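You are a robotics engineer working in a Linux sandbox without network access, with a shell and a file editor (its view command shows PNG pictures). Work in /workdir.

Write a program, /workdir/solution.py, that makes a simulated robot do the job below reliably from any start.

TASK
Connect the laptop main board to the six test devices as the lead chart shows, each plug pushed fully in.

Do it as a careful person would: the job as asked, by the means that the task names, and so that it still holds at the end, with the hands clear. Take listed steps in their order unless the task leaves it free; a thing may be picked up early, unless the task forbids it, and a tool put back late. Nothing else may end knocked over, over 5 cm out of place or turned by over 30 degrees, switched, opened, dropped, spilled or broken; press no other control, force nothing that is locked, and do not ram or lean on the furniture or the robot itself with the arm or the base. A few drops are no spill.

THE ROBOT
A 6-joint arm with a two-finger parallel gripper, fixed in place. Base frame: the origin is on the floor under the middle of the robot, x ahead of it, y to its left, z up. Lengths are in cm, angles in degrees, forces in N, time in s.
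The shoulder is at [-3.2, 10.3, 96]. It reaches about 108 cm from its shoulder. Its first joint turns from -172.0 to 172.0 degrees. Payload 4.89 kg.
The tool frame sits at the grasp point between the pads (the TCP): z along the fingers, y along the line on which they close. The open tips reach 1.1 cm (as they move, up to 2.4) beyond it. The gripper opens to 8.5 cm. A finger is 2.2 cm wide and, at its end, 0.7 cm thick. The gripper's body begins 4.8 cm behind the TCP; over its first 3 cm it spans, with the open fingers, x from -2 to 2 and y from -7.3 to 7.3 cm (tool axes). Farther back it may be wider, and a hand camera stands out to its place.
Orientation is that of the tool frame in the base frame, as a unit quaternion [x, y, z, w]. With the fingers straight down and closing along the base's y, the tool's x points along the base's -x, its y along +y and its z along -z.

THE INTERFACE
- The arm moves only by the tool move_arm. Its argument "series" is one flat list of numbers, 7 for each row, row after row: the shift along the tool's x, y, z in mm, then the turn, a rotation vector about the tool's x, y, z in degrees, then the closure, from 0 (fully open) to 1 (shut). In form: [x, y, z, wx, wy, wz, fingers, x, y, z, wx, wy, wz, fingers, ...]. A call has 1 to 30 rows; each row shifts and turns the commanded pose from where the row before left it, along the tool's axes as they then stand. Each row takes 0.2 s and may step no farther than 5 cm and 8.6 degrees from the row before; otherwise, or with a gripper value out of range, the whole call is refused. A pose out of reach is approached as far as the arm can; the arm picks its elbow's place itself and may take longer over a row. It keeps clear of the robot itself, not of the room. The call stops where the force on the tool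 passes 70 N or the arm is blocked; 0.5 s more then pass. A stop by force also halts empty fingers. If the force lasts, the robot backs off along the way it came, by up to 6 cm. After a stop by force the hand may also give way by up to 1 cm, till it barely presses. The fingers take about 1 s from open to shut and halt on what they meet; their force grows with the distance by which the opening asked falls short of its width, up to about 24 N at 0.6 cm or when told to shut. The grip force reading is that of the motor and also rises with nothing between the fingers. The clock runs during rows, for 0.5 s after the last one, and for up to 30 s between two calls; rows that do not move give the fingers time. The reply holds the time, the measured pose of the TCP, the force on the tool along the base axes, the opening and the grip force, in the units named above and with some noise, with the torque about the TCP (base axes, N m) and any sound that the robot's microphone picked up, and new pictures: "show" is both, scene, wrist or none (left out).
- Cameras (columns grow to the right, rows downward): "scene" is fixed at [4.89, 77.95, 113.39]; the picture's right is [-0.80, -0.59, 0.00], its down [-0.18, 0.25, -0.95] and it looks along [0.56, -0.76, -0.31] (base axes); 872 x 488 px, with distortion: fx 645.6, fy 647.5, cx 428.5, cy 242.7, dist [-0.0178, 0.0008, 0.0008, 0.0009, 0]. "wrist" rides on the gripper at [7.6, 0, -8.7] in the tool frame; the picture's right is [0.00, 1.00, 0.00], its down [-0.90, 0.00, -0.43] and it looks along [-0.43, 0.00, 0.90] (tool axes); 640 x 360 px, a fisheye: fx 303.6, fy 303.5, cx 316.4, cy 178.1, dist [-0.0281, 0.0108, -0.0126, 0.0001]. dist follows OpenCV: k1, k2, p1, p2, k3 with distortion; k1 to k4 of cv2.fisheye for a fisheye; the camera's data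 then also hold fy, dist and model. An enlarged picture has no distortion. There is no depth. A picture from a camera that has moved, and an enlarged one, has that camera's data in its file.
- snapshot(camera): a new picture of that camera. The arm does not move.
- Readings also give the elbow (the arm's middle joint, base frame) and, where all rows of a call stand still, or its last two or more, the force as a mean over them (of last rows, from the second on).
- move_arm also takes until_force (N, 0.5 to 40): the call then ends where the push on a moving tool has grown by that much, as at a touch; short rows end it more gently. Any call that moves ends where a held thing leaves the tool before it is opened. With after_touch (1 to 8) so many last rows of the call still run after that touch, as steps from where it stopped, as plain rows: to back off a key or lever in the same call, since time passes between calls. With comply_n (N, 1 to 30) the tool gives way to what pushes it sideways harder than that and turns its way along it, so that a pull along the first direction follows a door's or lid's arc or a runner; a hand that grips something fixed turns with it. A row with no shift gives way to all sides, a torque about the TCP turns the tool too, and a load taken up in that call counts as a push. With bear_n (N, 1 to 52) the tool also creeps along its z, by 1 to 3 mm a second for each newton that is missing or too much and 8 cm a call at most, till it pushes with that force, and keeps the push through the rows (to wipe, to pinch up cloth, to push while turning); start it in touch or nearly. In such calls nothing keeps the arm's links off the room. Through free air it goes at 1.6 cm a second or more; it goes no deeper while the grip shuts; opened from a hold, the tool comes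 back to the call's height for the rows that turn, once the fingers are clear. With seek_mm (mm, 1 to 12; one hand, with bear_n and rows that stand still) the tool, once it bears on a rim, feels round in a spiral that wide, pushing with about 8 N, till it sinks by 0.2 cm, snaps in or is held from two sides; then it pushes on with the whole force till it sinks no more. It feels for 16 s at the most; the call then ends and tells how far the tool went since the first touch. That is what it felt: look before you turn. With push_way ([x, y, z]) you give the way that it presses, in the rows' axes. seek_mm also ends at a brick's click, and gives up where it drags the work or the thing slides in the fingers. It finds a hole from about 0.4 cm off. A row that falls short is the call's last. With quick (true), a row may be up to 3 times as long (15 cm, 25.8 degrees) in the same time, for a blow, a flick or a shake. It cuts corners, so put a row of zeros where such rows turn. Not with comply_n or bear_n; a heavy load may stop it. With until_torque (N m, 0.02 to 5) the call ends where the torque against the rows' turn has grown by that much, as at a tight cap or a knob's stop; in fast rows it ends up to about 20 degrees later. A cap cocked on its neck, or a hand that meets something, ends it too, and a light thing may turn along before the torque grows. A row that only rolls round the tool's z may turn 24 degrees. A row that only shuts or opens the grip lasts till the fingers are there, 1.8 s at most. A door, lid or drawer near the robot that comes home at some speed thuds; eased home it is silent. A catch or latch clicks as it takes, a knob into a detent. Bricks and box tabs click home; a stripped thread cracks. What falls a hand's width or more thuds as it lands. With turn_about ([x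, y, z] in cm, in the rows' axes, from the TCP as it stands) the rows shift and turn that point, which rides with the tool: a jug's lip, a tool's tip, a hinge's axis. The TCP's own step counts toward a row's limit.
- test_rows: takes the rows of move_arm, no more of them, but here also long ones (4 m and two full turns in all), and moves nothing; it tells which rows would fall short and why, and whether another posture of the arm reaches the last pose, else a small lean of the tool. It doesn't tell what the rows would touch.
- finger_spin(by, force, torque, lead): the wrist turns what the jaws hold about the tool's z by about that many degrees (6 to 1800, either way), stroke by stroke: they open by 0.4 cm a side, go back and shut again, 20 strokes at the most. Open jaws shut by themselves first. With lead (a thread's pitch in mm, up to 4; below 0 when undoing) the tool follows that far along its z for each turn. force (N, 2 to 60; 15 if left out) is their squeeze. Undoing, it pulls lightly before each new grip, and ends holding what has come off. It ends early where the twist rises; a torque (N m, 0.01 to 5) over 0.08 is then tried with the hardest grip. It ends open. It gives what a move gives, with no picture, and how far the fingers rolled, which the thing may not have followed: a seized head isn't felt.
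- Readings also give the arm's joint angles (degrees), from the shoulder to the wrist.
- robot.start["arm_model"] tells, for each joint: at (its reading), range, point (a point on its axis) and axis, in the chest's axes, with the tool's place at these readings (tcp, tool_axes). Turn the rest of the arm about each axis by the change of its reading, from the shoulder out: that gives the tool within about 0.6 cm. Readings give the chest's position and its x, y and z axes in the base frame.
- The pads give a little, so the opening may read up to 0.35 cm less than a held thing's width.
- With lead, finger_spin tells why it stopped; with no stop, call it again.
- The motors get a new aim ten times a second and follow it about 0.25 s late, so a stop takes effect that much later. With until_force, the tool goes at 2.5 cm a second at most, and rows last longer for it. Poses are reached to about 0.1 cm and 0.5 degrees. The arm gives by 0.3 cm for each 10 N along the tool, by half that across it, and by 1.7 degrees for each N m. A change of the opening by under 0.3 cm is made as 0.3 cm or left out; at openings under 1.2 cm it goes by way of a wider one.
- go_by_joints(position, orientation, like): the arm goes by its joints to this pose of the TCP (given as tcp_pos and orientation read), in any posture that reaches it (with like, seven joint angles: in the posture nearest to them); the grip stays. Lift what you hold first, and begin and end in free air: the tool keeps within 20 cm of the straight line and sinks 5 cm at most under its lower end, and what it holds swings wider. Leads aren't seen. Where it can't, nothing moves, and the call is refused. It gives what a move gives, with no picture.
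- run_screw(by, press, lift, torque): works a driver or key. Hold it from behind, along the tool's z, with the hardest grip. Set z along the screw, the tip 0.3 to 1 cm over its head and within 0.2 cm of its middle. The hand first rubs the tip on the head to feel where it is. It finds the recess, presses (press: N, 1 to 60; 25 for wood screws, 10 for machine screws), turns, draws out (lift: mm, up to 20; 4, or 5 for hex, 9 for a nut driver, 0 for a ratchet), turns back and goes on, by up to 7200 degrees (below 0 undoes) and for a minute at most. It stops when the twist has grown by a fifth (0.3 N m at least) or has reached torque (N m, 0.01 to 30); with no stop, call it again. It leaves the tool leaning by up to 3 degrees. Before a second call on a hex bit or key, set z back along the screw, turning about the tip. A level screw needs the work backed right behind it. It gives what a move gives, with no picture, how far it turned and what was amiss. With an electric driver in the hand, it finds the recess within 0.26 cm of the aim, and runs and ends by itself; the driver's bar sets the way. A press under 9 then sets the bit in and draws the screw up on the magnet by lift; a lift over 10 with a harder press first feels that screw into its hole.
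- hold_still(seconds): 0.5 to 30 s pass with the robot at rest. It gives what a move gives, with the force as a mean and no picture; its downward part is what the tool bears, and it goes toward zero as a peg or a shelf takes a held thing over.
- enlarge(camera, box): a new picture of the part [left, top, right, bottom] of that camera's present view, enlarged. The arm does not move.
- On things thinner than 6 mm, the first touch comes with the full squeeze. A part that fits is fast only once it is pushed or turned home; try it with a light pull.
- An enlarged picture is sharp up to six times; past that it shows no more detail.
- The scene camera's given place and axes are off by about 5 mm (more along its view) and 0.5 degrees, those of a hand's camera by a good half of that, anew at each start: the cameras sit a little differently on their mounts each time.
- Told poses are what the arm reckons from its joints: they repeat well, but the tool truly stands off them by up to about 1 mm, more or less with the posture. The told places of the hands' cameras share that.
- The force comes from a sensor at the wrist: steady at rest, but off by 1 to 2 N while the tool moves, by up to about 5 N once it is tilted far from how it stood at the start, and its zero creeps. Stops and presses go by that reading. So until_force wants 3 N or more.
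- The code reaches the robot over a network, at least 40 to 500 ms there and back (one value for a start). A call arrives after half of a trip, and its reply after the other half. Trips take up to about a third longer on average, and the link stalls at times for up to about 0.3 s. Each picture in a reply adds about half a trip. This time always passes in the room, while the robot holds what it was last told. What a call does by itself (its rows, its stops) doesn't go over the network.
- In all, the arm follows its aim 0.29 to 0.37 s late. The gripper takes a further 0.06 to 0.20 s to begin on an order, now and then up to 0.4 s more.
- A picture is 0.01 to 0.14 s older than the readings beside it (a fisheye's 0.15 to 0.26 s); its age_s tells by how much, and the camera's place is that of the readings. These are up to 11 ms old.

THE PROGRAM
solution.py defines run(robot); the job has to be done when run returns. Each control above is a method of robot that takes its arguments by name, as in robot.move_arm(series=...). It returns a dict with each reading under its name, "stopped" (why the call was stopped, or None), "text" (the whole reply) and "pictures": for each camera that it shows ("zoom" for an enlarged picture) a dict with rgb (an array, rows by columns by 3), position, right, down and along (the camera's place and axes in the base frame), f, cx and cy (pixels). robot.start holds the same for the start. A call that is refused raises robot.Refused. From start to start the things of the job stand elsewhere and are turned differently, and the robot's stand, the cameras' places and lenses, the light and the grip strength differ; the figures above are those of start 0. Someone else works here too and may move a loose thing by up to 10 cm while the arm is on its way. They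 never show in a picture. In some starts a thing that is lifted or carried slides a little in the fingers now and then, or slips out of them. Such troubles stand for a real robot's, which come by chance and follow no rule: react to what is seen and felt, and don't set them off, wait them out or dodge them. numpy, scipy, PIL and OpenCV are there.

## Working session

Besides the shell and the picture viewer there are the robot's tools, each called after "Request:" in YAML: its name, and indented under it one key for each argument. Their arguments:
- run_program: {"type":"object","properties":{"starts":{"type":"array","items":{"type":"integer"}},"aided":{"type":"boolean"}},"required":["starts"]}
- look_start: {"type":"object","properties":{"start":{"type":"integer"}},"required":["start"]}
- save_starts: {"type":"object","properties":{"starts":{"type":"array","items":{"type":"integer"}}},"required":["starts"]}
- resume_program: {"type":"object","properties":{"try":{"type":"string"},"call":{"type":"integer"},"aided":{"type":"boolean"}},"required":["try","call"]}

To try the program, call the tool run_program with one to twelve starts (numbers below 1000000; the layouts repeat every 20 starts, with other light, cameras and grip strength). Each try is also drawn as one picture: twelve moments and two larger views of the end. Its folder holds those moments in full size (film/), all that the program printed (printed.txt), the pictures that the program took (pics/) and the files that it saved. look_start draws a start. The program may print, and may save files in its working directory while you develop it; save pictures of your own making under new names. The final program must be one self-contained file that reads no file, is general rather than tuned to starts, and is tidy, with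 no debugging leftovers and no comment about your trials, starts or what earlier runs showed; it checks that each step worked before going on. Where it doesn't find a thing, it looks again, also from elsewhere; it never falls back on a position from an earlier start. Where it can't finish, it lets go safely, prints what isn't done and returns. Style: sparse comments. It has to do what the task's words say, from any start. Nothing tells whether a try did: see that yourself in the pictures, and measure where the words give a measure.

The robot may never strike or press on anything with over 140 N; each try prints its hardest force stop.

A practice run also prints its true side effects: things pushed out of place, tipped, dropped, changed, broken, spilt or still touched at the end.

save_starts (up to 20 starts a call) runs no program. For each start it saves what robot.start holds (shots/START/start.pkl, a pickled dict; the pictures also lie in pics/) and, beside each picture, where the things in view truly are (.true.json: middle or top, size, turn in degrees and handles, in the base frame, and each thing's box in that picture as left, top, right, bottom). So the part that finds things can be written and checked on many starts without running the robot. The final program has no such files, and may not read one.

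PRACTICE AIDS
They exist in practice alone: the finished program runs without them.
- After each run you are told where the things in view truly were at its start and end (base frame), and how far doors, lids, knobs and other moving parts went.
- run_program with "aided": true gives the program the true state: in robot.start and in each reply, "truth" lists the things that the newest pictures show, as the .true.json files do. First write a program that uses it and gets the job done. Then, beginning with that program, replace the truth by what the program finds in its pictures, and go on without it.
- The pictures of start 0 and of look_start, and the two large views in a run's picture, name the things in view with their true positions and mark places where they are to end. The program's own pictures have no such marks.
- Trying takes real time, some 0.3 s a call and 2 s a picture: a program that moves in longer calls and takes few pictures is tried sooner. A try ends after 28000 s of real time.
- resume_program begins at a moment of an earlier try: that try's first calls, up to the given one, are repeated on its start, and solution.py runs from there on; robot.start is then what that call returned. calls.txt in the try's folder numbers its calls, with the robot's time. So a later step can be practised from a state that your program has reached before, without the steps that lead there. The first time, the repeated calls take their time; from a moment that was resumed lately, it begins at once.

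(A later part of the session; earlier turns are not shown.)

Request:
run_program:
  starts: [20002,31013,42014,53016,64017,75009,86015,97000,108007,219019,330033,441042]

```text
start 20002: the program ran to its end; ended at 674 s after 485 calls; force stops 0; side effects: none; picture: runs/024_start20002/film.png
truly, at the start (base frame, cm): red test lead middle [60.2, 26.0, 74.3]; red plug middle [65.1, 20.4, 74.5], turned -107.0 degrees; red plug middle [67.4, 28.0, 74.5], turned -107.0 degrees; blue test lead middle [51.7, 27.1, 74.2]; blue plug middle [58.0, 14.1, 74.5], turned -114.0 degrees; blue plug middle [65.0, 32.8, 74.5], turned -110.0 degrees; yellow test lead middle [53.7, 23.1, 74.4]; yellow plug middle [71.2, 9.4, 74.6], turned -81.0 degrees; yellow plug middle [64.2, 41.2, 74.6], turned -77.0 degrees; white test lead middle [50.8, -13.0, 74.2]; white plug middle [62.3, 5.1, 74.4], turned -82.0 degrees; white plug middle [67.0, -27.1, 74.4], turned -82.0 degrees; orange test lead middle [56.4, -8.7, 74.2]; orange plug middle [66.4, 1.7, 74.4], turned -89.0 degrees; orange plug middle [66.8, -18.6, 74.4], turned -89.0 degrees; green test lead middle [63.8, 2.4, 74.7]
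truly, at the end (base frame, cm): red test lead middle [66.4, 20.2, 77.2]; red plug middle [72.7, 16.2, 77.6], turned -90.0 degrees; red plug middle [72.7, 24.2, 77.6], turned -90.0 degrees; blue test lead middle [62.6, 22.7, 75.6]; blue plug middle [72.6, 12.6, 77.6], turned -90.0 degrees; blue plug middle [72.6, 32.9, 77.6], turned -90.0 degrees; yellow test lead middle [58.7, 24.5, 75.1]; yellow plug middle [72.9, 9.0, 77.6], turned -90.0 degrees; yellow plug middle [72.8, 41.6, 77.6], turned -90.0 degrees; white test lead middle [58.6, -11.2, 75.3]; white plug middle [72.7, 5.4, 77.6], turned -90.0 degrees; white plug middle [72.7, -27.2, 77.6], turned -90.0 degrees; orange test lead middle [62.6, -8.3, 75.6]; orange plug middle [72.5, 1.8, 77.6], turned -90.0 degrees; orange plug middle [72.5, -18.5, 77.6], turned -90.0 degrees; green test lead middle [66.4, -5.7, 77.8]
tries [1, 1, 1, 1, 1, 1, 1, 1, 2, 1, 1, 1]
All twelve plugs are in.

start 31013: the program ran to its end; ended at 717 s after 510 calls; force stops 0; side effects: none; picture: runs/024_start31013/film.png
truly, at the start (base frame, cm): red test lead middle [65.9, 36.9, 74.3]; red plug middle [70.3, 30.9, 74.5], turned -111.0 degrees; red plug middle [73.2, 38.3, 74.5], turned -111.0 degrees; blue test lead middle [61.9, 32.7, 74.2]; blue plug middle [72.2, 22.6, 74.5], turned -90.0 degrees; blue plug middle [72.2, 42.9, 74.5], turned -90.0 degrees; yellow test lead middle [59.7, 32.5, 74.2]; yellow plug middle [74.3, 16.6, 74.6], turned -87.0 degrees; yellow plug middle [73.3, 49.2, 74.6], turned -88.0 degrees; white test lead middle [52.5, 0.0, 73.1]; white plug middle [64.7, 18.9, 74.5], turned -78.0 degrees; white plug middle [67.4, -15.2, 74.4], turned -86.0 degrees; orange test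 lead middle [58.6, 5.9, 74.2]; orange plug middle [72.0, 11.1, 74.4], turned -114.0 degrees; orange plug middle [63.9, -7.5, 74.4], turned -113.0 degrees; green test lead middle [58.3, 5.4, 74.3]
truly, at the end (base frame, cm): red test lead middle [71.4, 30.2, 77.1]; red plug middle [77.7, 26.2, 77.6], turned -90.0 degrees; red plug middle [77.7, 34.2, 77.6], turned -90.0 degrees; blue test lead middle [67.6, 32.7, 75.6]; blue plug middle [77.7, 22.6, 77.6], turned -90.0 degrees; blue plug middle [77.7, 42.9, 77.6], turned -90.0 degrees; yellow test lead middle [65.3, 32.5, 75.1]; yellow plug middle [77.8, 19.0, 77.5], turned -90.0 degrees; yellow plug middle [77.9, 51.6, 77.6], turned -90.0 degrees; white test lead middle [63.7, -1.5, 75.3]; white plug middle [77.7, 15.4, 77.6], turned -90.0 degrees; white plug middle [77.6, -17.2, 77.6], turned -90.0 degrees; orange test lead middle [67.6, 1.8, 75.6]; orange plug middle [77.5, 11.8, 77.6], turned -90.0 degrees; orange plug middle [77.5, -8.5, 77.6], turned -90.0 degrees; green test lead middle [71.4, 4.2, 77.3]
tries [1, 1, 2, 1, 1, 1, 1, 2, 1, 1, 1, 1]
All twelve plugs are in.

start 42014: the program ran to its end; ended at 610 s after 467 calls; force stops 0; side effects: none; picture: runs/024_start42014/film.png
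truly, at the start (base frame, cm): red test lead middle [57.3, 26.5, 74.3]; red plug middle [64.6, 24.6, 74.5], turned -72.0 degrees; red plug middle [62.2, 32.2, 74.5], turned -72.0 degrees; blue test lead middle [46.2, 32.5, 74.2]; blue plug middle [56.4, 21.8, 74.5], turned -96.0 degrees; blue plug middle [56.7, 42.0, 74.5], turned -94.0 degrees; yellow test lead middle [46.7, 27.2, 74.3]; yellow plug middle [65.1, 15.9, 74.6], turned -72.0 degrees; yellow plug middle [55.6, 47.1, 74.6], turned -70.0 degrees; white test lead middle [45.8, -1.5, 74.3]; white plug middle [58.7, 15.5, 74.4], turned -91.0 degrees; white plug middle [60.3, -17.4, 74.4], turned -87.0 degrees; orange test lead middle [47.6, 1.6, 74.2]; orange plug middle [58.5, 11.1, 74.4], turned -94.0 degrees; orange plug middle [57.1, -9.2, 74.4], turned -94.0 degrees; green test lead middle [56.7, 8.0, 74.3]
truly, at the end (base frame, cm): red test lead middle [61.4, 30.2, 77.2]; red plug middle [67.7, 26.2, 77.6], turned -90.0 degrees; red plug middle [67.7, 34.2, 77.6], turned -90.0 degrees; blue test lead middle [57.6, 32.7, 75.6]; blue plug middle [67.6, 22.6, 77.6], turned -90.0 degrees; blue plug middle [67.7, 42.9, 77.6], turned -90.0 degrees; yellow test lead middle [54.6, 31.9, 75.2]; yellow plug middle [67.8, 19.0, 77.6], turned -90.0 degrees; yellow plug middle [67.9, 51.6, 77.6], turned -90.0 degrees; white test lead middle [53.7, 0.0, 75.2]; white plug middle [67.7, 15.4, 77.6], turned -90.0 degrees; white plug middle [67.7, -17.2, 77.6], turned -90.0 degrees; orange test lead middle [57.6, 1.7, 75.6]; orange plug middle [67.5, 11.8, 77.6], turned -90.0 degrees; orange plug middle [67.5, -8.5, 77.6], turned -90.0 degrees; green test lead middle [61.5, 3.3, 77.3]
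tries [1, 1, 1, 1, 1, 1, 1, 1, 1, 1, 1, 1]
All twelve plugs are in.

start 53016: the program ran to its end; ended at 656 s after 480 calls; force stops 0; side effects: none; picture: runs/024_start53016/film.png
truly, at the start (base frame, cm): red test lead middle [59.1, 34.9, 74.3]; red plug middle [65.2, 30.5, 74.5], turned -93.0 degrees; red plug middle [65.7, 38.5, 74.5], turned -93.0 degrees; blue test lead middle [52.2, 43.4, 74.3]; blue plug middle [55.8, 29.1, 74.6], turned -125.0 degrees; blue plug middle [66.1, 46.5, 74.5], turned -122.0 degrees; yellow test lead middle [54.3, 41.4, 74.3]; yellow plug middle [70.5, 27.0, 74.6], turned -82.0 degrees; yellow plug middle [65.8, 59.2, 74.6], turned -80.0 degrees; white test lead middle [48.3, 3.2, 73.6]; white plug middle [61.8, 19.9, 74.4], turned -88.0 degrees; white plug middle [62.8, -12.7, 74.4], turned -88.0 degrees; orange test lead middle [57.7, 9.5, 74.2]; orange plug middle [70.0, 18.0, 74.4], turned -102.0 degrees; orange plug middle [65.7, -1.8, 74.4], turned -102.0 degrees; green test lead middle [57.4, 10.3, 74.3]
truly, at the end (base frame, cm): red test lead middle [66.4, 35.2, 77.1]; red plug middle [72.7, 31.2, 77.6], turned -90.0 degrees; red plug middle [72.7, 39.2, 77.6], turned -90.0 degrees; blue test lead middle [62.4, 37.9, 75.7]; blue plug middle [72.7, 27.6, 77.6], turned -90.0 degrees; blue plug middle [72.7, 47.9, 77.6], turned -90.0 degrees; yellow test lead middle [60.2, 38.7, 75.2]; yellow plug middle [72.9, 24.0, 77.6], turned -90.0 degrees; yellow plug middle [72.9, 56.6, 77.6], turned -90.0 degrees; white test lead middle [58.6, 4.3, 75.2]; white plug middle [72.7, 20.4, 77.6], turned -90.0 degrees; white plug middle [72.6, -12.2, 77.6], turned -90.0 degrees; orange test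 lead middle [62.5, 5.9, 75.7]; orange plug middle [72.5, 16.8, 77.6], turned -90.0 degrees; orange plug middle [72.5, -3.5, 77.6], turned -90.0 degrees; green test lead middle [66.4, 9.2, 77.3]
tries [1, 1, 1, 1, 1, 1, 1, 1, 1, 1, 1, 1]
All twelve plugs are in.

start 64017: the program ran to its end; ended at 618 s after 463 calls; force stops 0; side effects: none; picture: runs/024_start64017/film.png
truly, at the start (base frame, cm): red test lead middle [74.0, 18.2, 74.3]; red plug middle [81.4, 16.9, 74.5], turned -68.0 degrees; red plug middle [78.4, 24.3, 74.5], turned -68.0 degrees; blue test lead middle [69.5, 22.3, 74.2]; blue plug middle [80.2, 12.5, 74.5], turned -88.0 degrees; blue plug middle [79.5, 32.8, 74.5], turned -88.0 degrees; yellow test lead middle [53.5, 18.8, 71.6]; yellow plug middle [67.6, 4.0, 74.8], turned -82.0 degrees; yellow plug middle [65.5, 36.5, 74.7], turned -86.0 degrees; white test lead middle [53.3, -5.0, 71.7]; white plug middle [67.5, 10.9, 74.5], turned -89.0 degrees; white plug middle [65.7, -21.7, 74.5], turned -92.0 degrees; orange test lead middle [65.1, -4.1, 74.2]; orange plug middle [80.1, 0.4, 74.4], turned -124.0 degrees; orange plug middle [68.8, -16.4, 74.4], turned -124.0 degrees; green test lead middle [73.0, -7.7, 74.3]
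truly, at the end (base frame, cm): red test lead middle [76.4, 20.2, 77.3]; red plug middle [82.7, 16.2, 77.6], turned -90.0 degrees; red plug middle [82.7, 24.2, 77.6], turned -90.0 degrees; blue test lead middle [72.6, 22.7, 75.6]; blue plug middle [82.7, 12.6, 77.6], turned -90.0 degrees; blue plug middle [82.7, 32.9, 77.6], turned -90.0 degrees; yellow test lead middle [68.7, 24.5, 75.2]; yellow plug middle [82.8, 8.9, 77.6], turned -90.0 degrees; yellow plug middle [82.9, 41.6, 77.6], turned -90.0 degrees; white test lead middle [68.8, -11.5, 75.2]; white plug middle [82.7, 5.4, 77.6], turned -90.0 degrees; white plug middle [82.6, -27.3, 77.6], turned -90.0 degrees; orange test lead middle [72.7, -10.1, 75.7]; orange plug middle [82.5, 1.8, 77.6], turned -90.0 degrees; orange plug middle [82.5, -18.5, 77.6], turned -90.0 degrees; green test lead middle [76.4, -5.8, 77.3]
tries [1, 1, 1, 1, 1, 1, 1, 1, 1, 1, 1, 1]
All twelve plugs are in.

start 75009: the program ran to its end; ended at 880 s after 567 calls; force stops 0; side effects: none; picture: runs/024_start75009/film.png
truly, at the start (base frame, cm): red test lead middle [64.1, 27.9, 74.3]; red plug middle [71.9, 27.2, 74.5], turned -58.0 degrees; red plug middle [67.7, 34.0, 74.5], turned -58.0 degrees; blue test lead middle [57.2, 36.1, 74.2]; blue plug middle [65.4, 24.1, 74.5], turned -101.0 degrees; blue plug middle [69.3, 44.0, 74.5], turned -101.0 degrees; yellow test lead middle [56.2, 34.6, 74.2]; yellow plug middle [72.2, 20.0, 74.6], turned -83.0 degrees; yellow plug middle [68.4, 52.4, 74.6], turned -83.0 degrees; white test lead middle [52.1, 1.2, 73.4]; white plug middle [68.0, 15.5, 74.4], turned -98.0 degrees; white plug middle [63.6, -16.9, 74.4], turned -98.0 degrees; orange test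 lead middle [61.7, -2.1, 74.2]; orange plug middle [69.1, 10.2, 74.4], turned -76.0 degrees; orange plug middle [74.1, -9.5, 74.4], turned -76.0 degrees; green test lead middle [64.7, 0.1, 74.3]
truly, at the end (base frame, cm): red test lead middle [71.4, 30.7, 77.2]; red plug middle [77.7, 26.2, 77.6], turned -90.0 degrees; red plug middle [77.7, 34.2, 77.6], turned -90.0 degrees; blue test lead middle [67.6, 32.6, 75.6]; blue plug middle [77.7, 22.6, 77.6], turned -90.0 degrees; blue plug middle [77.7, 42.9, 77.6], turned -90.0 degrees; yellow test lead middle [63.7, 34.6, 75.1]; yellow plug middle [77.8, 19.0, 77.6], turned -90.0 degrees; yellow plug middle [77.9, 51.6, 77.6], turned -90.0 degrees; white test lead middle [63.7, -0.2, 75.3]; white plug middle [77.7, 15.4, 77.6], turned -90.0 degrees; white plug middle [77.6, -17.2, 77.6], turned -90.0 degrees; orange test lead middle [67.6, 1.7, 75.6]; orange plug middle [77.5, 11.8, 77.6], turned -90.0 degrees; orange plug middle [77.5, -8.5, 77.6], turned -90.0 degrees; green test lead middle [71.4, 4.2, 77.3]
tries [1, 1, 1, 1, 2, 1, 1, 1, 1, 1, 1, 1]
All twelve plugs are in.

start 86015: the program ran to its end; ended at 747 s after 515 calls; force stops 0; side effects: none; picture: runs/024_start86015/film.png
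truly, at the start (base frame, cm): red test lead middle [72.5, 30.0, 74.3]; red plug middle [79.9, 28.4, 74.5], turned -69.0 degrees; red plug middle [77.1, 35.9, 74.5], turned -69.0 degrees; blue test lead middle [65.0, 33.0, 74.2]; blue plug middle [74.2, 21.9, 74.6], turned -96.0 degrees; blue plug middle [76.2, 42.1, 74.5], turned -96.0 degrees; yellow test lead middle [68.8, 41.1, 74.4]; yellow plug middle [81.3, 21.1, 74.6], turned -87.0 degrees; yellow plug middle [79.6, 53.7, 74.6], turned -87.0 degrees; white test lead middle [68.2, -0.9, 74.2]; white plug middle [82.1, 15.4, 74.4], turned -90.0 degrees; white plug middle [82.1, -17.2, 74.4], turned -90.0 degrees; orange test lead middle [73.4, 1.8, 74.2]; orange plug middle [86.2, 8.3, 74.4], turned -108.0 degrees; orange plug middle [80.0, -11.0, 74.4], turned -108.0 degrees; green test lead middle [73.9, 0.8, 74.3]
truly, at the end (base frame, cm): red test lead middle [81.4, 30.2, 77.2]; red plug middle [87.7, 26.2, 77.6], turned -90.0 degrees; red plug middle [87.7, 34.2, 77.6], turned -90.0 degrees; blue test lead middle [77.5, 32.7, 75.6]; blue plug middle [87.6, 22.6, 77.6], turned -90.0 degrees; blue plug middle [87.6, 42.9, 77.6], turned -90.0 degrees; yellow test lead middle [75.8, 39.2, 75.4]; yellow plug middle [87.8, 19.0, 77.6], turned -90.0 degrees; yellow plug middle [87.9, 51.6, 77.6], turned -90.0 degrees; white test lead middle [73.6, -0.8, 75.3]; white plug middle [87.7, 15.4, 77.6], turned -90.0 degrees; white plug middle [87.7, -17.2, 77.6], turned -90.0 degrees; orange test lead middle [77.6, 1.7, 75.6]; orange plug middle [87.5, 11.8, 77.6], turned -90.0 degrees; orange plug middle [87.5, -8.5, 77.6], turned -90.0 degrees; green test lead middle [81.4, 4.2, 77.3]
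tries [1, 1, 1, 1, 1, 1, 1, 1, 1, 1, 1, 1]
All twelve plugs are in.

start 97000: the program ran to its end; ended at 653 s after 467 calls; force stops 0; side effects: none; picture: runs/024_start97000/film.png
truly, at the start (base frame, cm): red test lead middle [56.0, 22.9, 74.3]; red plug middle [62.2, 18.7, 74.5], turned -92.0 degrees; red plug middle [62.5, 26.7, 74.5], turned -92.0 degrees; blue test lead middle [52.1, 23.5, 74.2]; blue plug middle [62.2, 13.1, 74.5], turned -91.0 degrees; blue plug middle [62.6, 33.4, 74.5], turned -91.0 degrees; yellow test lead middle [49.2, 26.8, 74.2]; yellow plug middle [62.0, 9.5, 74.6], turned -94.0 degrees; yellow plug middle [64.5, 42.0, 74.6], turned -94.0 degrees; white test lead middle [45.6, -7.9, 74.2]; white plug middle [62.6, 5.3, 74.4], turned -102.0 degrees; white plug middle [56.0, -26.6, 74.4], turned -102.0 degrees; orange test lead middle [53.6, -8.4, 74.2]; orange plug middle [65.6, -0.5, 74.4], turned -101.0 degrees; orange plug middle [61.6, -20.4, 74.4], turned -101.0 degrees; green test lead middle [49.1, -5.8, 74.6]
truly, at the end (base frame, cm): red test lead middle [61.4, 20.2, 77.2]; red plug middle [67.7, 16.2, 77.6], turned -90.0 degrees; red plug middle [67.7, 24.2, 77.6], turned -90.0 degrees; blue test lead middle [57.6, 22.7, 75.6]; blue plug middle [67.6, 12.6, 77.6], turned -90.0 degrees; blue plug middle [67.6, 32.9, 77.6], turned -90.0 degrees; yellow test lead middle [53.6, 25.8, 75.1]; yellow plug middle [67.9, 9.0, 77.6], turned -90.0 degrees; yellow plug middle [67.9, 41.6, 77.6], turned -90.0 degrees; white test lead middle [53.7, -10.1, 75.2]; white plug middle [67.7, 5.4, 77.6], turned -90.0 degrees; white plug middle [67.7, -27.2, 77.6], turned -90.0 degrees; orange test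 lead middle [57.6, -8.3, 75.6]; orange plug middle [67.5, 1.8, 77.6], turned -90.0 degrees; orange plug middle [67.5, -18.5, 77.6], turned -90.0 degrees; green test lead middle [61.4, -5.8, 77.1]
tries [1, 1, 1, 1, 1, 1, 1, 1, 1, 1, 1, 1]
All twelve plugs are in.

start 108007: the program ran to its end; ended at 836 s after 529 calls; force stops 0; side effects: none; picture: runs/024_start108007/film.png
truly, at the start (base frame, cm): red test lead middle [59.6, 20.7, 74.3]; red plug middle [66.4, 17.5, 74.5], turned -83.0 degrees; red plug middle [65.4, 25.4, 74.5], turned -83.0 degrees; blue test lead middle [57.1, 23.1, 74.2]; blue plug middle [67.1, 12.7, 74.5], turned -91.0 degrees; blue plug middle [67.6, 33.0, 74.5], turned -91.0 degrees; yellow test lead middle [51.1, 25.4, 74.2]; yellow plug middle [65.4, 9.3, 74.6], turned -89.0 degrees; yellow plug middle [65.0, 41.9, 74.6], turned -89.0 degrees; white test lead middle [53.9, -7.9, 74.2]; white plug middle [70.8, 5.4, 74.4], turned -95.0 degrees; white plug middle [65.1, -26.6, 74.4], turned -101.0 degrees; orange test lead middle [55.9, -8.9, 74.2]; orange plug middle [68.1, -1.4, 74.4], turned -104.0 degrees; orange plug middle [63.5, -21.2, 74.4], turned -103.0 degrees; green test lead middle [54.4, -1.4, 74.5]
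truly, at the end (base frame, cm): red test lead middle [66.4, 20.2, 77.1]; red plug middle [72.7, 16.2, 77.6], turned -90.0 degrees; red plug middle [72.7, 24.2, 77.6], turned -90.0 degrees; blue test lead middle [62.6, 22.7, 75.6]; blue plug middle [72.6, 12.6, 77.6], turned -90.0 degrees; blue plug middle [72.6, 32.9, 77.6], turned -90.0 degrees; yellow test lead middle [58.6, 25.0, 75.1]; yellow plug middle [72.8, 9.0, 77.6], turned -90.0 degrees; yellow plug middle [72.8, 41.6, 77.6], turned -90.0 degrees; white test lead middle [58.6, -10.5, 75.2]; white plug middle [72.7, 5.4, 77.6], turned -90.0 degrees; white plug middle [72.7, -27.2, 77.6], turned -90.0 degrees; orange test lead middle [62.6, -8.3, 75.6]; orange plug middle [72.5, 1.8, 77.6], turned -90.0 degrees; orange plug middle [72.5, -18.5, 77.6], turned -90.0 degrees; green test lead middle [66.4, -5.8, 77.3]
tries [2, 1, 1, 1, 1, 1, 2, 2, 1, 1, 1, 1]
All twelve plugs are in.

start 219019: the program ran to its end; ended at 778 s after 515 calls; force stops 0; side effects: none; picture: runs/024_start219019/film.png
truly, at the start (base frame, cm): red test lead middle [78.1, 25.6, 74.3]; red plug middle [85.4, 23.8, 74.5], turned -71.0 degrees; red plug middle [82.8, 31.4, 74.5], turned -71.0 degrees; blue test lead middle [69.2, 26.9, 74.2]; blue plug middle [80.4, 17.8, 74.5], turned -85.0 degrees; blue plug middle [78.5, 38.0, 74.5], turned -85.0 degrees; yellow test lead middle [61.9, 29.5, 73.0]; yellow plug middle [75.1, 12.6, 74.6], turned -92.0 degrees; yellow plug middle [76.5, 45.2, 74.6], turned -92.0 degrees; white test lead middle [70.8, -4.8, 74.2]; white plug middle [86.2, 10.1, 74.4], turned -95.0 degrees; white plug middle [83.2, -22.3, 74.4], turned -95.0 degrees; orange test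 lead middle [73.8, -5.9, 74.2]; orange plug middle [84.5, 3.8, 74.4], turned -93.0 degrees; orange plug middle [83.5, -16.5, 74.4], turned -93.0 degrees; green test lead middle [70.2, 0.7, 74.6]
truly, at the end (base frame, cm): red test lead middle [81.3, 25.2, 77.3]; red plug middle [87.7, 21.2, 77.6], turned -90.0 degrees; red plug middle [87.6, 29.2, 77.7], turned -91.0 degrees; blue test lead middle [77.6, 27.7, 75.5]; blue plug middle [87.6, 17.6, 77.6], turned -90.0 degrees; blue plug middle [87.6, 37.9, 77.6], turned -90.0 degrees; yellow test lead middle [73.6, 29.7, 75.2]; yellow plug middle [87.8, 14.0, 77.6], turned -90.0 degrees; yellow plug middle [87.9, 46.6, 77.6], turned -90.0 degrees; white test lead middle [73.7, -5.2, 75.2]; white plug middle [87.7, 10.4, 77.6], turned -90.0 degrees; white plug middle [87.7, -22.2, 77.6], turned -90.0 degrees; orange test lead middle [77.6, -3.3, 75.6]; orange plug middle [87.5, 6.8, 77.6], turned -90.0 degrees; orange plug middle [87.5, -13.5, 77.6], turned -90.0 degrees; green test lead middle [81.4, -0.7, 77.3]
tries [2, 1, 1, 1, 2, 1, 1, 1, 1, 1, 1, 1]
All twelve plugs are in.

start 330033: the program ran to its end; ended at 785 s after 553 calls; force stops 0; side effects: none; picture: runs/024_start330033/film.png
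truly, at the start (base frame, cm): red test lead middle [65.9, 37.0, 74.3]; red plug middle [70.3, 30.9, 74.5], turned -111.0 degrees; red plug middle [73.2, 38.4, 74.5], turned -111.0 degrees; blue test lead middle [61.9, 32.8, 74.2]; blue plug middle [72.1, 22.6, 74.5], turned -90.0 degrees; blue plug middle [72.1, 42.9, 74.5], turned -90.0 degrees; yellow test lead middle [59.7, 32.5, 74.2]; yellow plug middle [74.3, 16.6, 74.6], turned -87.0 degrees; yellow plug middle [73.3, 49.2, 74.6], turned -88.0 degrees; white test lead middle [52.5, 0.0, 73.1]; white plug middle [64.7, 18.9, 74.5], turned -78.0 degrees; white plug middle [67.4, -15.1, 74.4], turned -86.0 degrees; orange test lead middle [58.6, 5.9, 74.2]; orange plug middle [72.0, 11.1, 74.4], turned -114.0 degrees; orange plug middle [63.9, -7.5, 74.4], turned -113.0 degrees; green test lead middle [58.3, 5.5, 74.3]
truly, at the end (base frame, cm): red test lead middle [71.3, 30.2, 77.3]; red plug middle [77.7, 26.2, 77.6], turned -90.0 degrees; red plug middle [77.7, 34.2, 77.7], turned -90.0 degrees; blue test lead middle [67.6, 32.7, 75.6]; blue plug middle [77.6, 22.6, 77.6], turned -90.0 degrees; blue plug middle [77.6, 42.9, 77.6], turned -90.0 degrees; yellow test lead middle [64.8, 31.7, 75.1]; yellow plug middle [77.8, 19.0, 77.6], turned -90.0 degrees; yellow plug middle [77.9, 51.6, 77.6], turned -90.0 degrees; white test lead middle [65.1, 0.2, 75.1]; white plug middle [77.6, 15.4, 77.6], turned -90.0 degrees; white plug middle [77.7, -17.2, 77.6], turned -90.0 degrees; orange test lead middle [67.6, 1.7, 75.6]; orange plug middle [77.5, 11.8, 77.6], turned -90.0 degrees; orange plug middle [77.5, -8.5, 77.6], turned -90.0 degrees; green test lead middle [71.4, 4.2, 77.3]
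tries [1, 1, 3, 1, 1, 1, 1, 1, 1, 1, 1, 1]
All twelve plugs are in.

start 441042: the program ran to its end; ended at 742 s after 487 calls; force stops 0; side effects: none; picture: runs/024_start441042/film.png
truly, at the start (base frame, cm): red test lead middle [60.2, 26.0, 74.3]; red plug middle [65.1, 20.4, 74.5], turned -107.0 degrees; red plug middle [67.4, 28.0, 74.5], turned -107.0 degrees; blue test lead middle [51.7, 27.1, 74.2]; blue plug middle [58.0, 14.1, 74.5], turned -114.0 degrees; blue plug middle [65.0, 32.8, 74.5], turned -110.0 degrees; yellow test lead middle [53.7, 23.1, 74.4]; yellow plug middle [71.2, 9.4, 74.6], turned -81.0 degrees; yellow plug middle [64.2, 41.2, 74.6], turned -77.0 degrees; white test lead middle [50.8, -13.0, 74.2]; white plug middle [62.3, 5.1, 74.4], turned -82.0 degrees; white plug middle [67.0, -27.1, 74.4], turned -82.0 degrees; orange test lead middle [56.4, -8.7, 74.2]; orange plug middle [66.4, 1.7, 74.4], turned -89.0 degrees; orange plug middle [66.8, -18.6, 74.4], turned -89.0 degrees; green test lead middle [63.8, 2.4, 74.7]
truly, at the end (base frame, cm): red test lead middle [66.3, 20.2, 77.3]; red plug middle [72.7, 16.2, 77.6], turned -90.0 degrees; red plug middle [72.7, 24.2, 77.7], turned -90.0 degrees; blue test lead middle [62.6, 22.7, 75.6]; blue plug middle [72.6, 12.6, 77.6], turned -90.0 degrees; blue plug middle [72.6, 32.9, 77.6], turned -90.0 degrees; yellow test lead middle [58.7, 24.5, 75.1]; yellow plug middle [72.9, 9.0, 77.6], turned -90.0 degrees; yellow plug middle [72.9, 41.6, 77.6], turned -90.0 degrees; white test lead middle [58.6, -11.2, 75.2]; white plug middle [72.7, 5.4, 77.6], turned -90.0 degrees; white plug middle [72.7, -27.2, 77.6], turned -90.0 degrees; orange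 test lead middle [62.6, -8.3, 75.6]; orange plug middle [72.5, 1.8, 77.6], turned -90.0 degrees; orange plug middle [72.5, -18.5, 77.6], turned -90.0 degrees; green test lead middle [66.4, -5.7, 77.6]
tries [1, 1, 1, 1, 1, 1, 1, 1, 2, 1, 1, 1]
All twelve plugs are in.
```

```bash
cd /workdir; python3 dev/events.py runs/024_start{31013,75009,86015,108007,219019,330033} | grep -v "changed by as much\|  room\|0 pushes" | cut -c1-135; for s in 219019 330033 441042; do grep "check BENCH" runs/024_start$s/log.txt | cut -c1-90; done
```

```text
## runs/024_start31013 mount [-0.16  0.21  0.24] 0.82 [11 socket looks 12
POWER red t 150.50
USB white t 296.90
      at grip [ 0.32  0.25 -0.12][-0.1  2.5  0.1] 0.41 d059_grip
      put down [68.97 15.51 74.41][-0. -0.  0.]
LOAD TESTER orange t 517.00
      cable 0.00 0.03 0.06 0.09 0.12 0.15 0.18 0.21 0.24
      put down [ 65.96 -12.6   74.36][-0. -0.  0.]
TEST SPEAKER green t 550.30
LOAD TESTER orange t 648.80
## runs/024_start75009 mount [-0.09 -0.21  0.23] 0.72 [11 socket looks 12
VIDEO blue t 271.90
      7 pushes
      at grip [ 0.19 -0.38  0.09][ 0.1 -0.1 -0.2] 0.36 d051_grip
      in hand [ 0.19 -0.56  0.07][ 0.1 -0.5 -0.1] 0.24 d052_hand
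      in hand [0.16 0.01 0.08][ 0.  -1.9 -0.1] 0.37 d053_hand
      in hand [ 0.16 -0.06  0.06][ 0.  -1.8 -0.1] 0.43 d054_hand
      in hand [ 0.15 -0.07 -0.01][ 0.  -2.2 -0.1] 0.36 d055_hand
      touch moved it 0.12
      in hand [ 0.36 -0.09 -0.14][ 0.1  2.3 -0.1] 0.52 d056_hand
      in hand [ 0.17 -0.52  0.02][ 0.  -0.7 -0.1] 0.40 d057_hand
      in hand [ 0.35 -0.08 -0.15][ 0.1  2.1 -0.1] 0.55 d058_hand
      put down [72.03 22.59 74.45][ 0. -0.  0.]
POWER red t 397.20
      approach None
VIDEO blue t 407.90
      down [-0.    0.01  0.22] [-0.7 -1.   5.1] 2.73
      grip 2.03 33.50 [-0.9   1.15  5.34]
      slid [-0.14 -0.01 -0.03]
## runs/024_start86015 mount [ 0.19  0.12 -0.1 ] 0.75 [15 socket looks 12
VIDEO blue t 104.30
TEST SPEAKER green t 567.00
      3 pushes
      jammed -0.04
      jammed 0.05
      forces [32.4   1.96  4.26]
NETWORK HUB yellow t 670.50
      approach (20, np.float64(-0.0))
## runs/024_start108007 mount [-0.01 -0.01  0.21] 0.75 [11 socket looks 12
VIDEO blue t 54.20
AUDIO green t 331.20
      in hand [0.16 0.02 0.  ][ 0.  0. -0.] 1.00 d060_hand
      snagged? 0.08
      put down [66.92 -1.78 74.36][ 0.1 -0.   0. ]
AUDIO green t 368.40
      snagged? 0.08
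BENCH SUPPLY red t 421.90
DISK DOCK white t 529.10
      snagged? 0.08
      put down [ 59.45 -28.62  74.36][ 0.1 -0.   0. ]
LOAD TESTER orange t 559.50
      cable 0.00 0.03 0.06 0.09 0.12 0.15 0.18 0.21 0.24
DISK DOCK white t 700.30
      snagged? 0.07
      snagged? 0.07
LOAD TESTER orange t 756.30
## runs/024_start219019 mount [-0.08 -0.01  0.35] 0.66 [12 socket looks 12
VIDEO blue t 109.60
      in hand [-0.05 -0.03 -0.07][ 0.3  6.2 -0.4] 1.00 d028_hand
      slid [ 0.07 -0.03  0.05]
      put down [82.06 14.09 74.54][-0. -0.  0.]
AUDIO green t 194.40
      snagged? 0.09
      put down [82.05  3.14 74.44][-0. -0.  0.]
AUDIO green t 376.60
      snagged? 0.06
## runs/024_start330033 mount [ 0.15  0.17 -0.06] 0.76 [12 socket looks 12
USB white t 295.30
      grip 1.68 45.20 [-1.49 -1.7   7.33]
      at grip [-0.21 -0.05  0.42][ 0.  -6.8 -0. ] 0.32 d059_grip
      put down [69.08 15.51 74.42][ 0.1 -0.   0. ]
USB white t 325.80
      3 pushes
      at grip [ 0.4  -0.17  0.29][ 0.1  5.9 -0.2] 0.48 d065_grip
      in hand [ 0.6  -0.29  0.24][ 0.1  0.8 -0.1] 0.43 d066_hand
      jammed -0.16
      in hand [-1.18  0.01  0.34][-0.  16.4  0. ] 0.64 d067_hand
      jammed -0.03
      in hand [ 0.19 -0.08 -0.05][ 0.2  2.2 -0.2] 0.75 d068_hand
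      slid [-0.19 -0.08  0.07]
      put down [67.58 20.39 74.42][ 0.1 -0.   0. ]
USB white t 398.10
      inspect [67.98 20.29 74.42][12.1 -0.   0. ] -> [67.42 20.22 75.01][ 10.9 -16.  -13.5] 0.99 d072_look d073_look offer [67.68, 20.2
NETWORK HUB yellow t 691.70
      check NETWORK 0.30 [-0.3  -0.18  0.  ][ 1.1  0.  -0.4] 0.64 d131_check
      forces [29.19  3.04  4.45]
check BENCH SUPPLY -0.04 [ 0.04  0.03 -0.  ][-0.1 -0.1  0. ] 0.64 d083_check
check BENCH SUPPLY -0.05 [ 0.05  0.01 -0.  ][-0.1 -0.1  0. ] 0.63 d133_check
check BENCH SUPPLY -0.06 [ 0.06 -0.01 -0.  ][0.1 0.1 0.1] 0.69 d084_check
check BENCH SUPPLY -0.11 [ 0.11  0.03 -0.01][-0.  -0.2 -0. ] 0.95 d135_check
check BENCH SUPPLY -0.04 [ 0.04  0.01 -0.  ][-0.3 -0.1 -0. ] 0.63 d077_check
check BENCH SUPPLY -0.04 [ 0.04 -0.02 -0.  ][ 0.1 -0.   0.1] 0.62 d125_check
```

```bash
cd /workdir && ls && ls dev && wc -l dev/p*.py solution.py && ls runs | tail -15
```

```text
dev
pics
runs
shots
solution.py
start0
v
base.py
brief.sh
build.py
dbg.py
ed.py
events.py
jumps.py
lib.py
mont.py
p1_vision.py
p2_find.py
p3_arm.py
p4_job.py
resume.py
truth.py
x1.py
   232 dev/p1_vision.py
   266 dev/p2_find.py
    90 dev/p3_arm.py
   522 dev/p4_job.py
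  1142 solution.py
  2252 total
022_start8919
022_start9034
023_start8919
024_start108007
024_start20002
024_start219019
024_start31013
024_start330033
024_start42014
024_start441042
024_start53016
024_start64017
024_start75009
024_start86015
024_start97000
```

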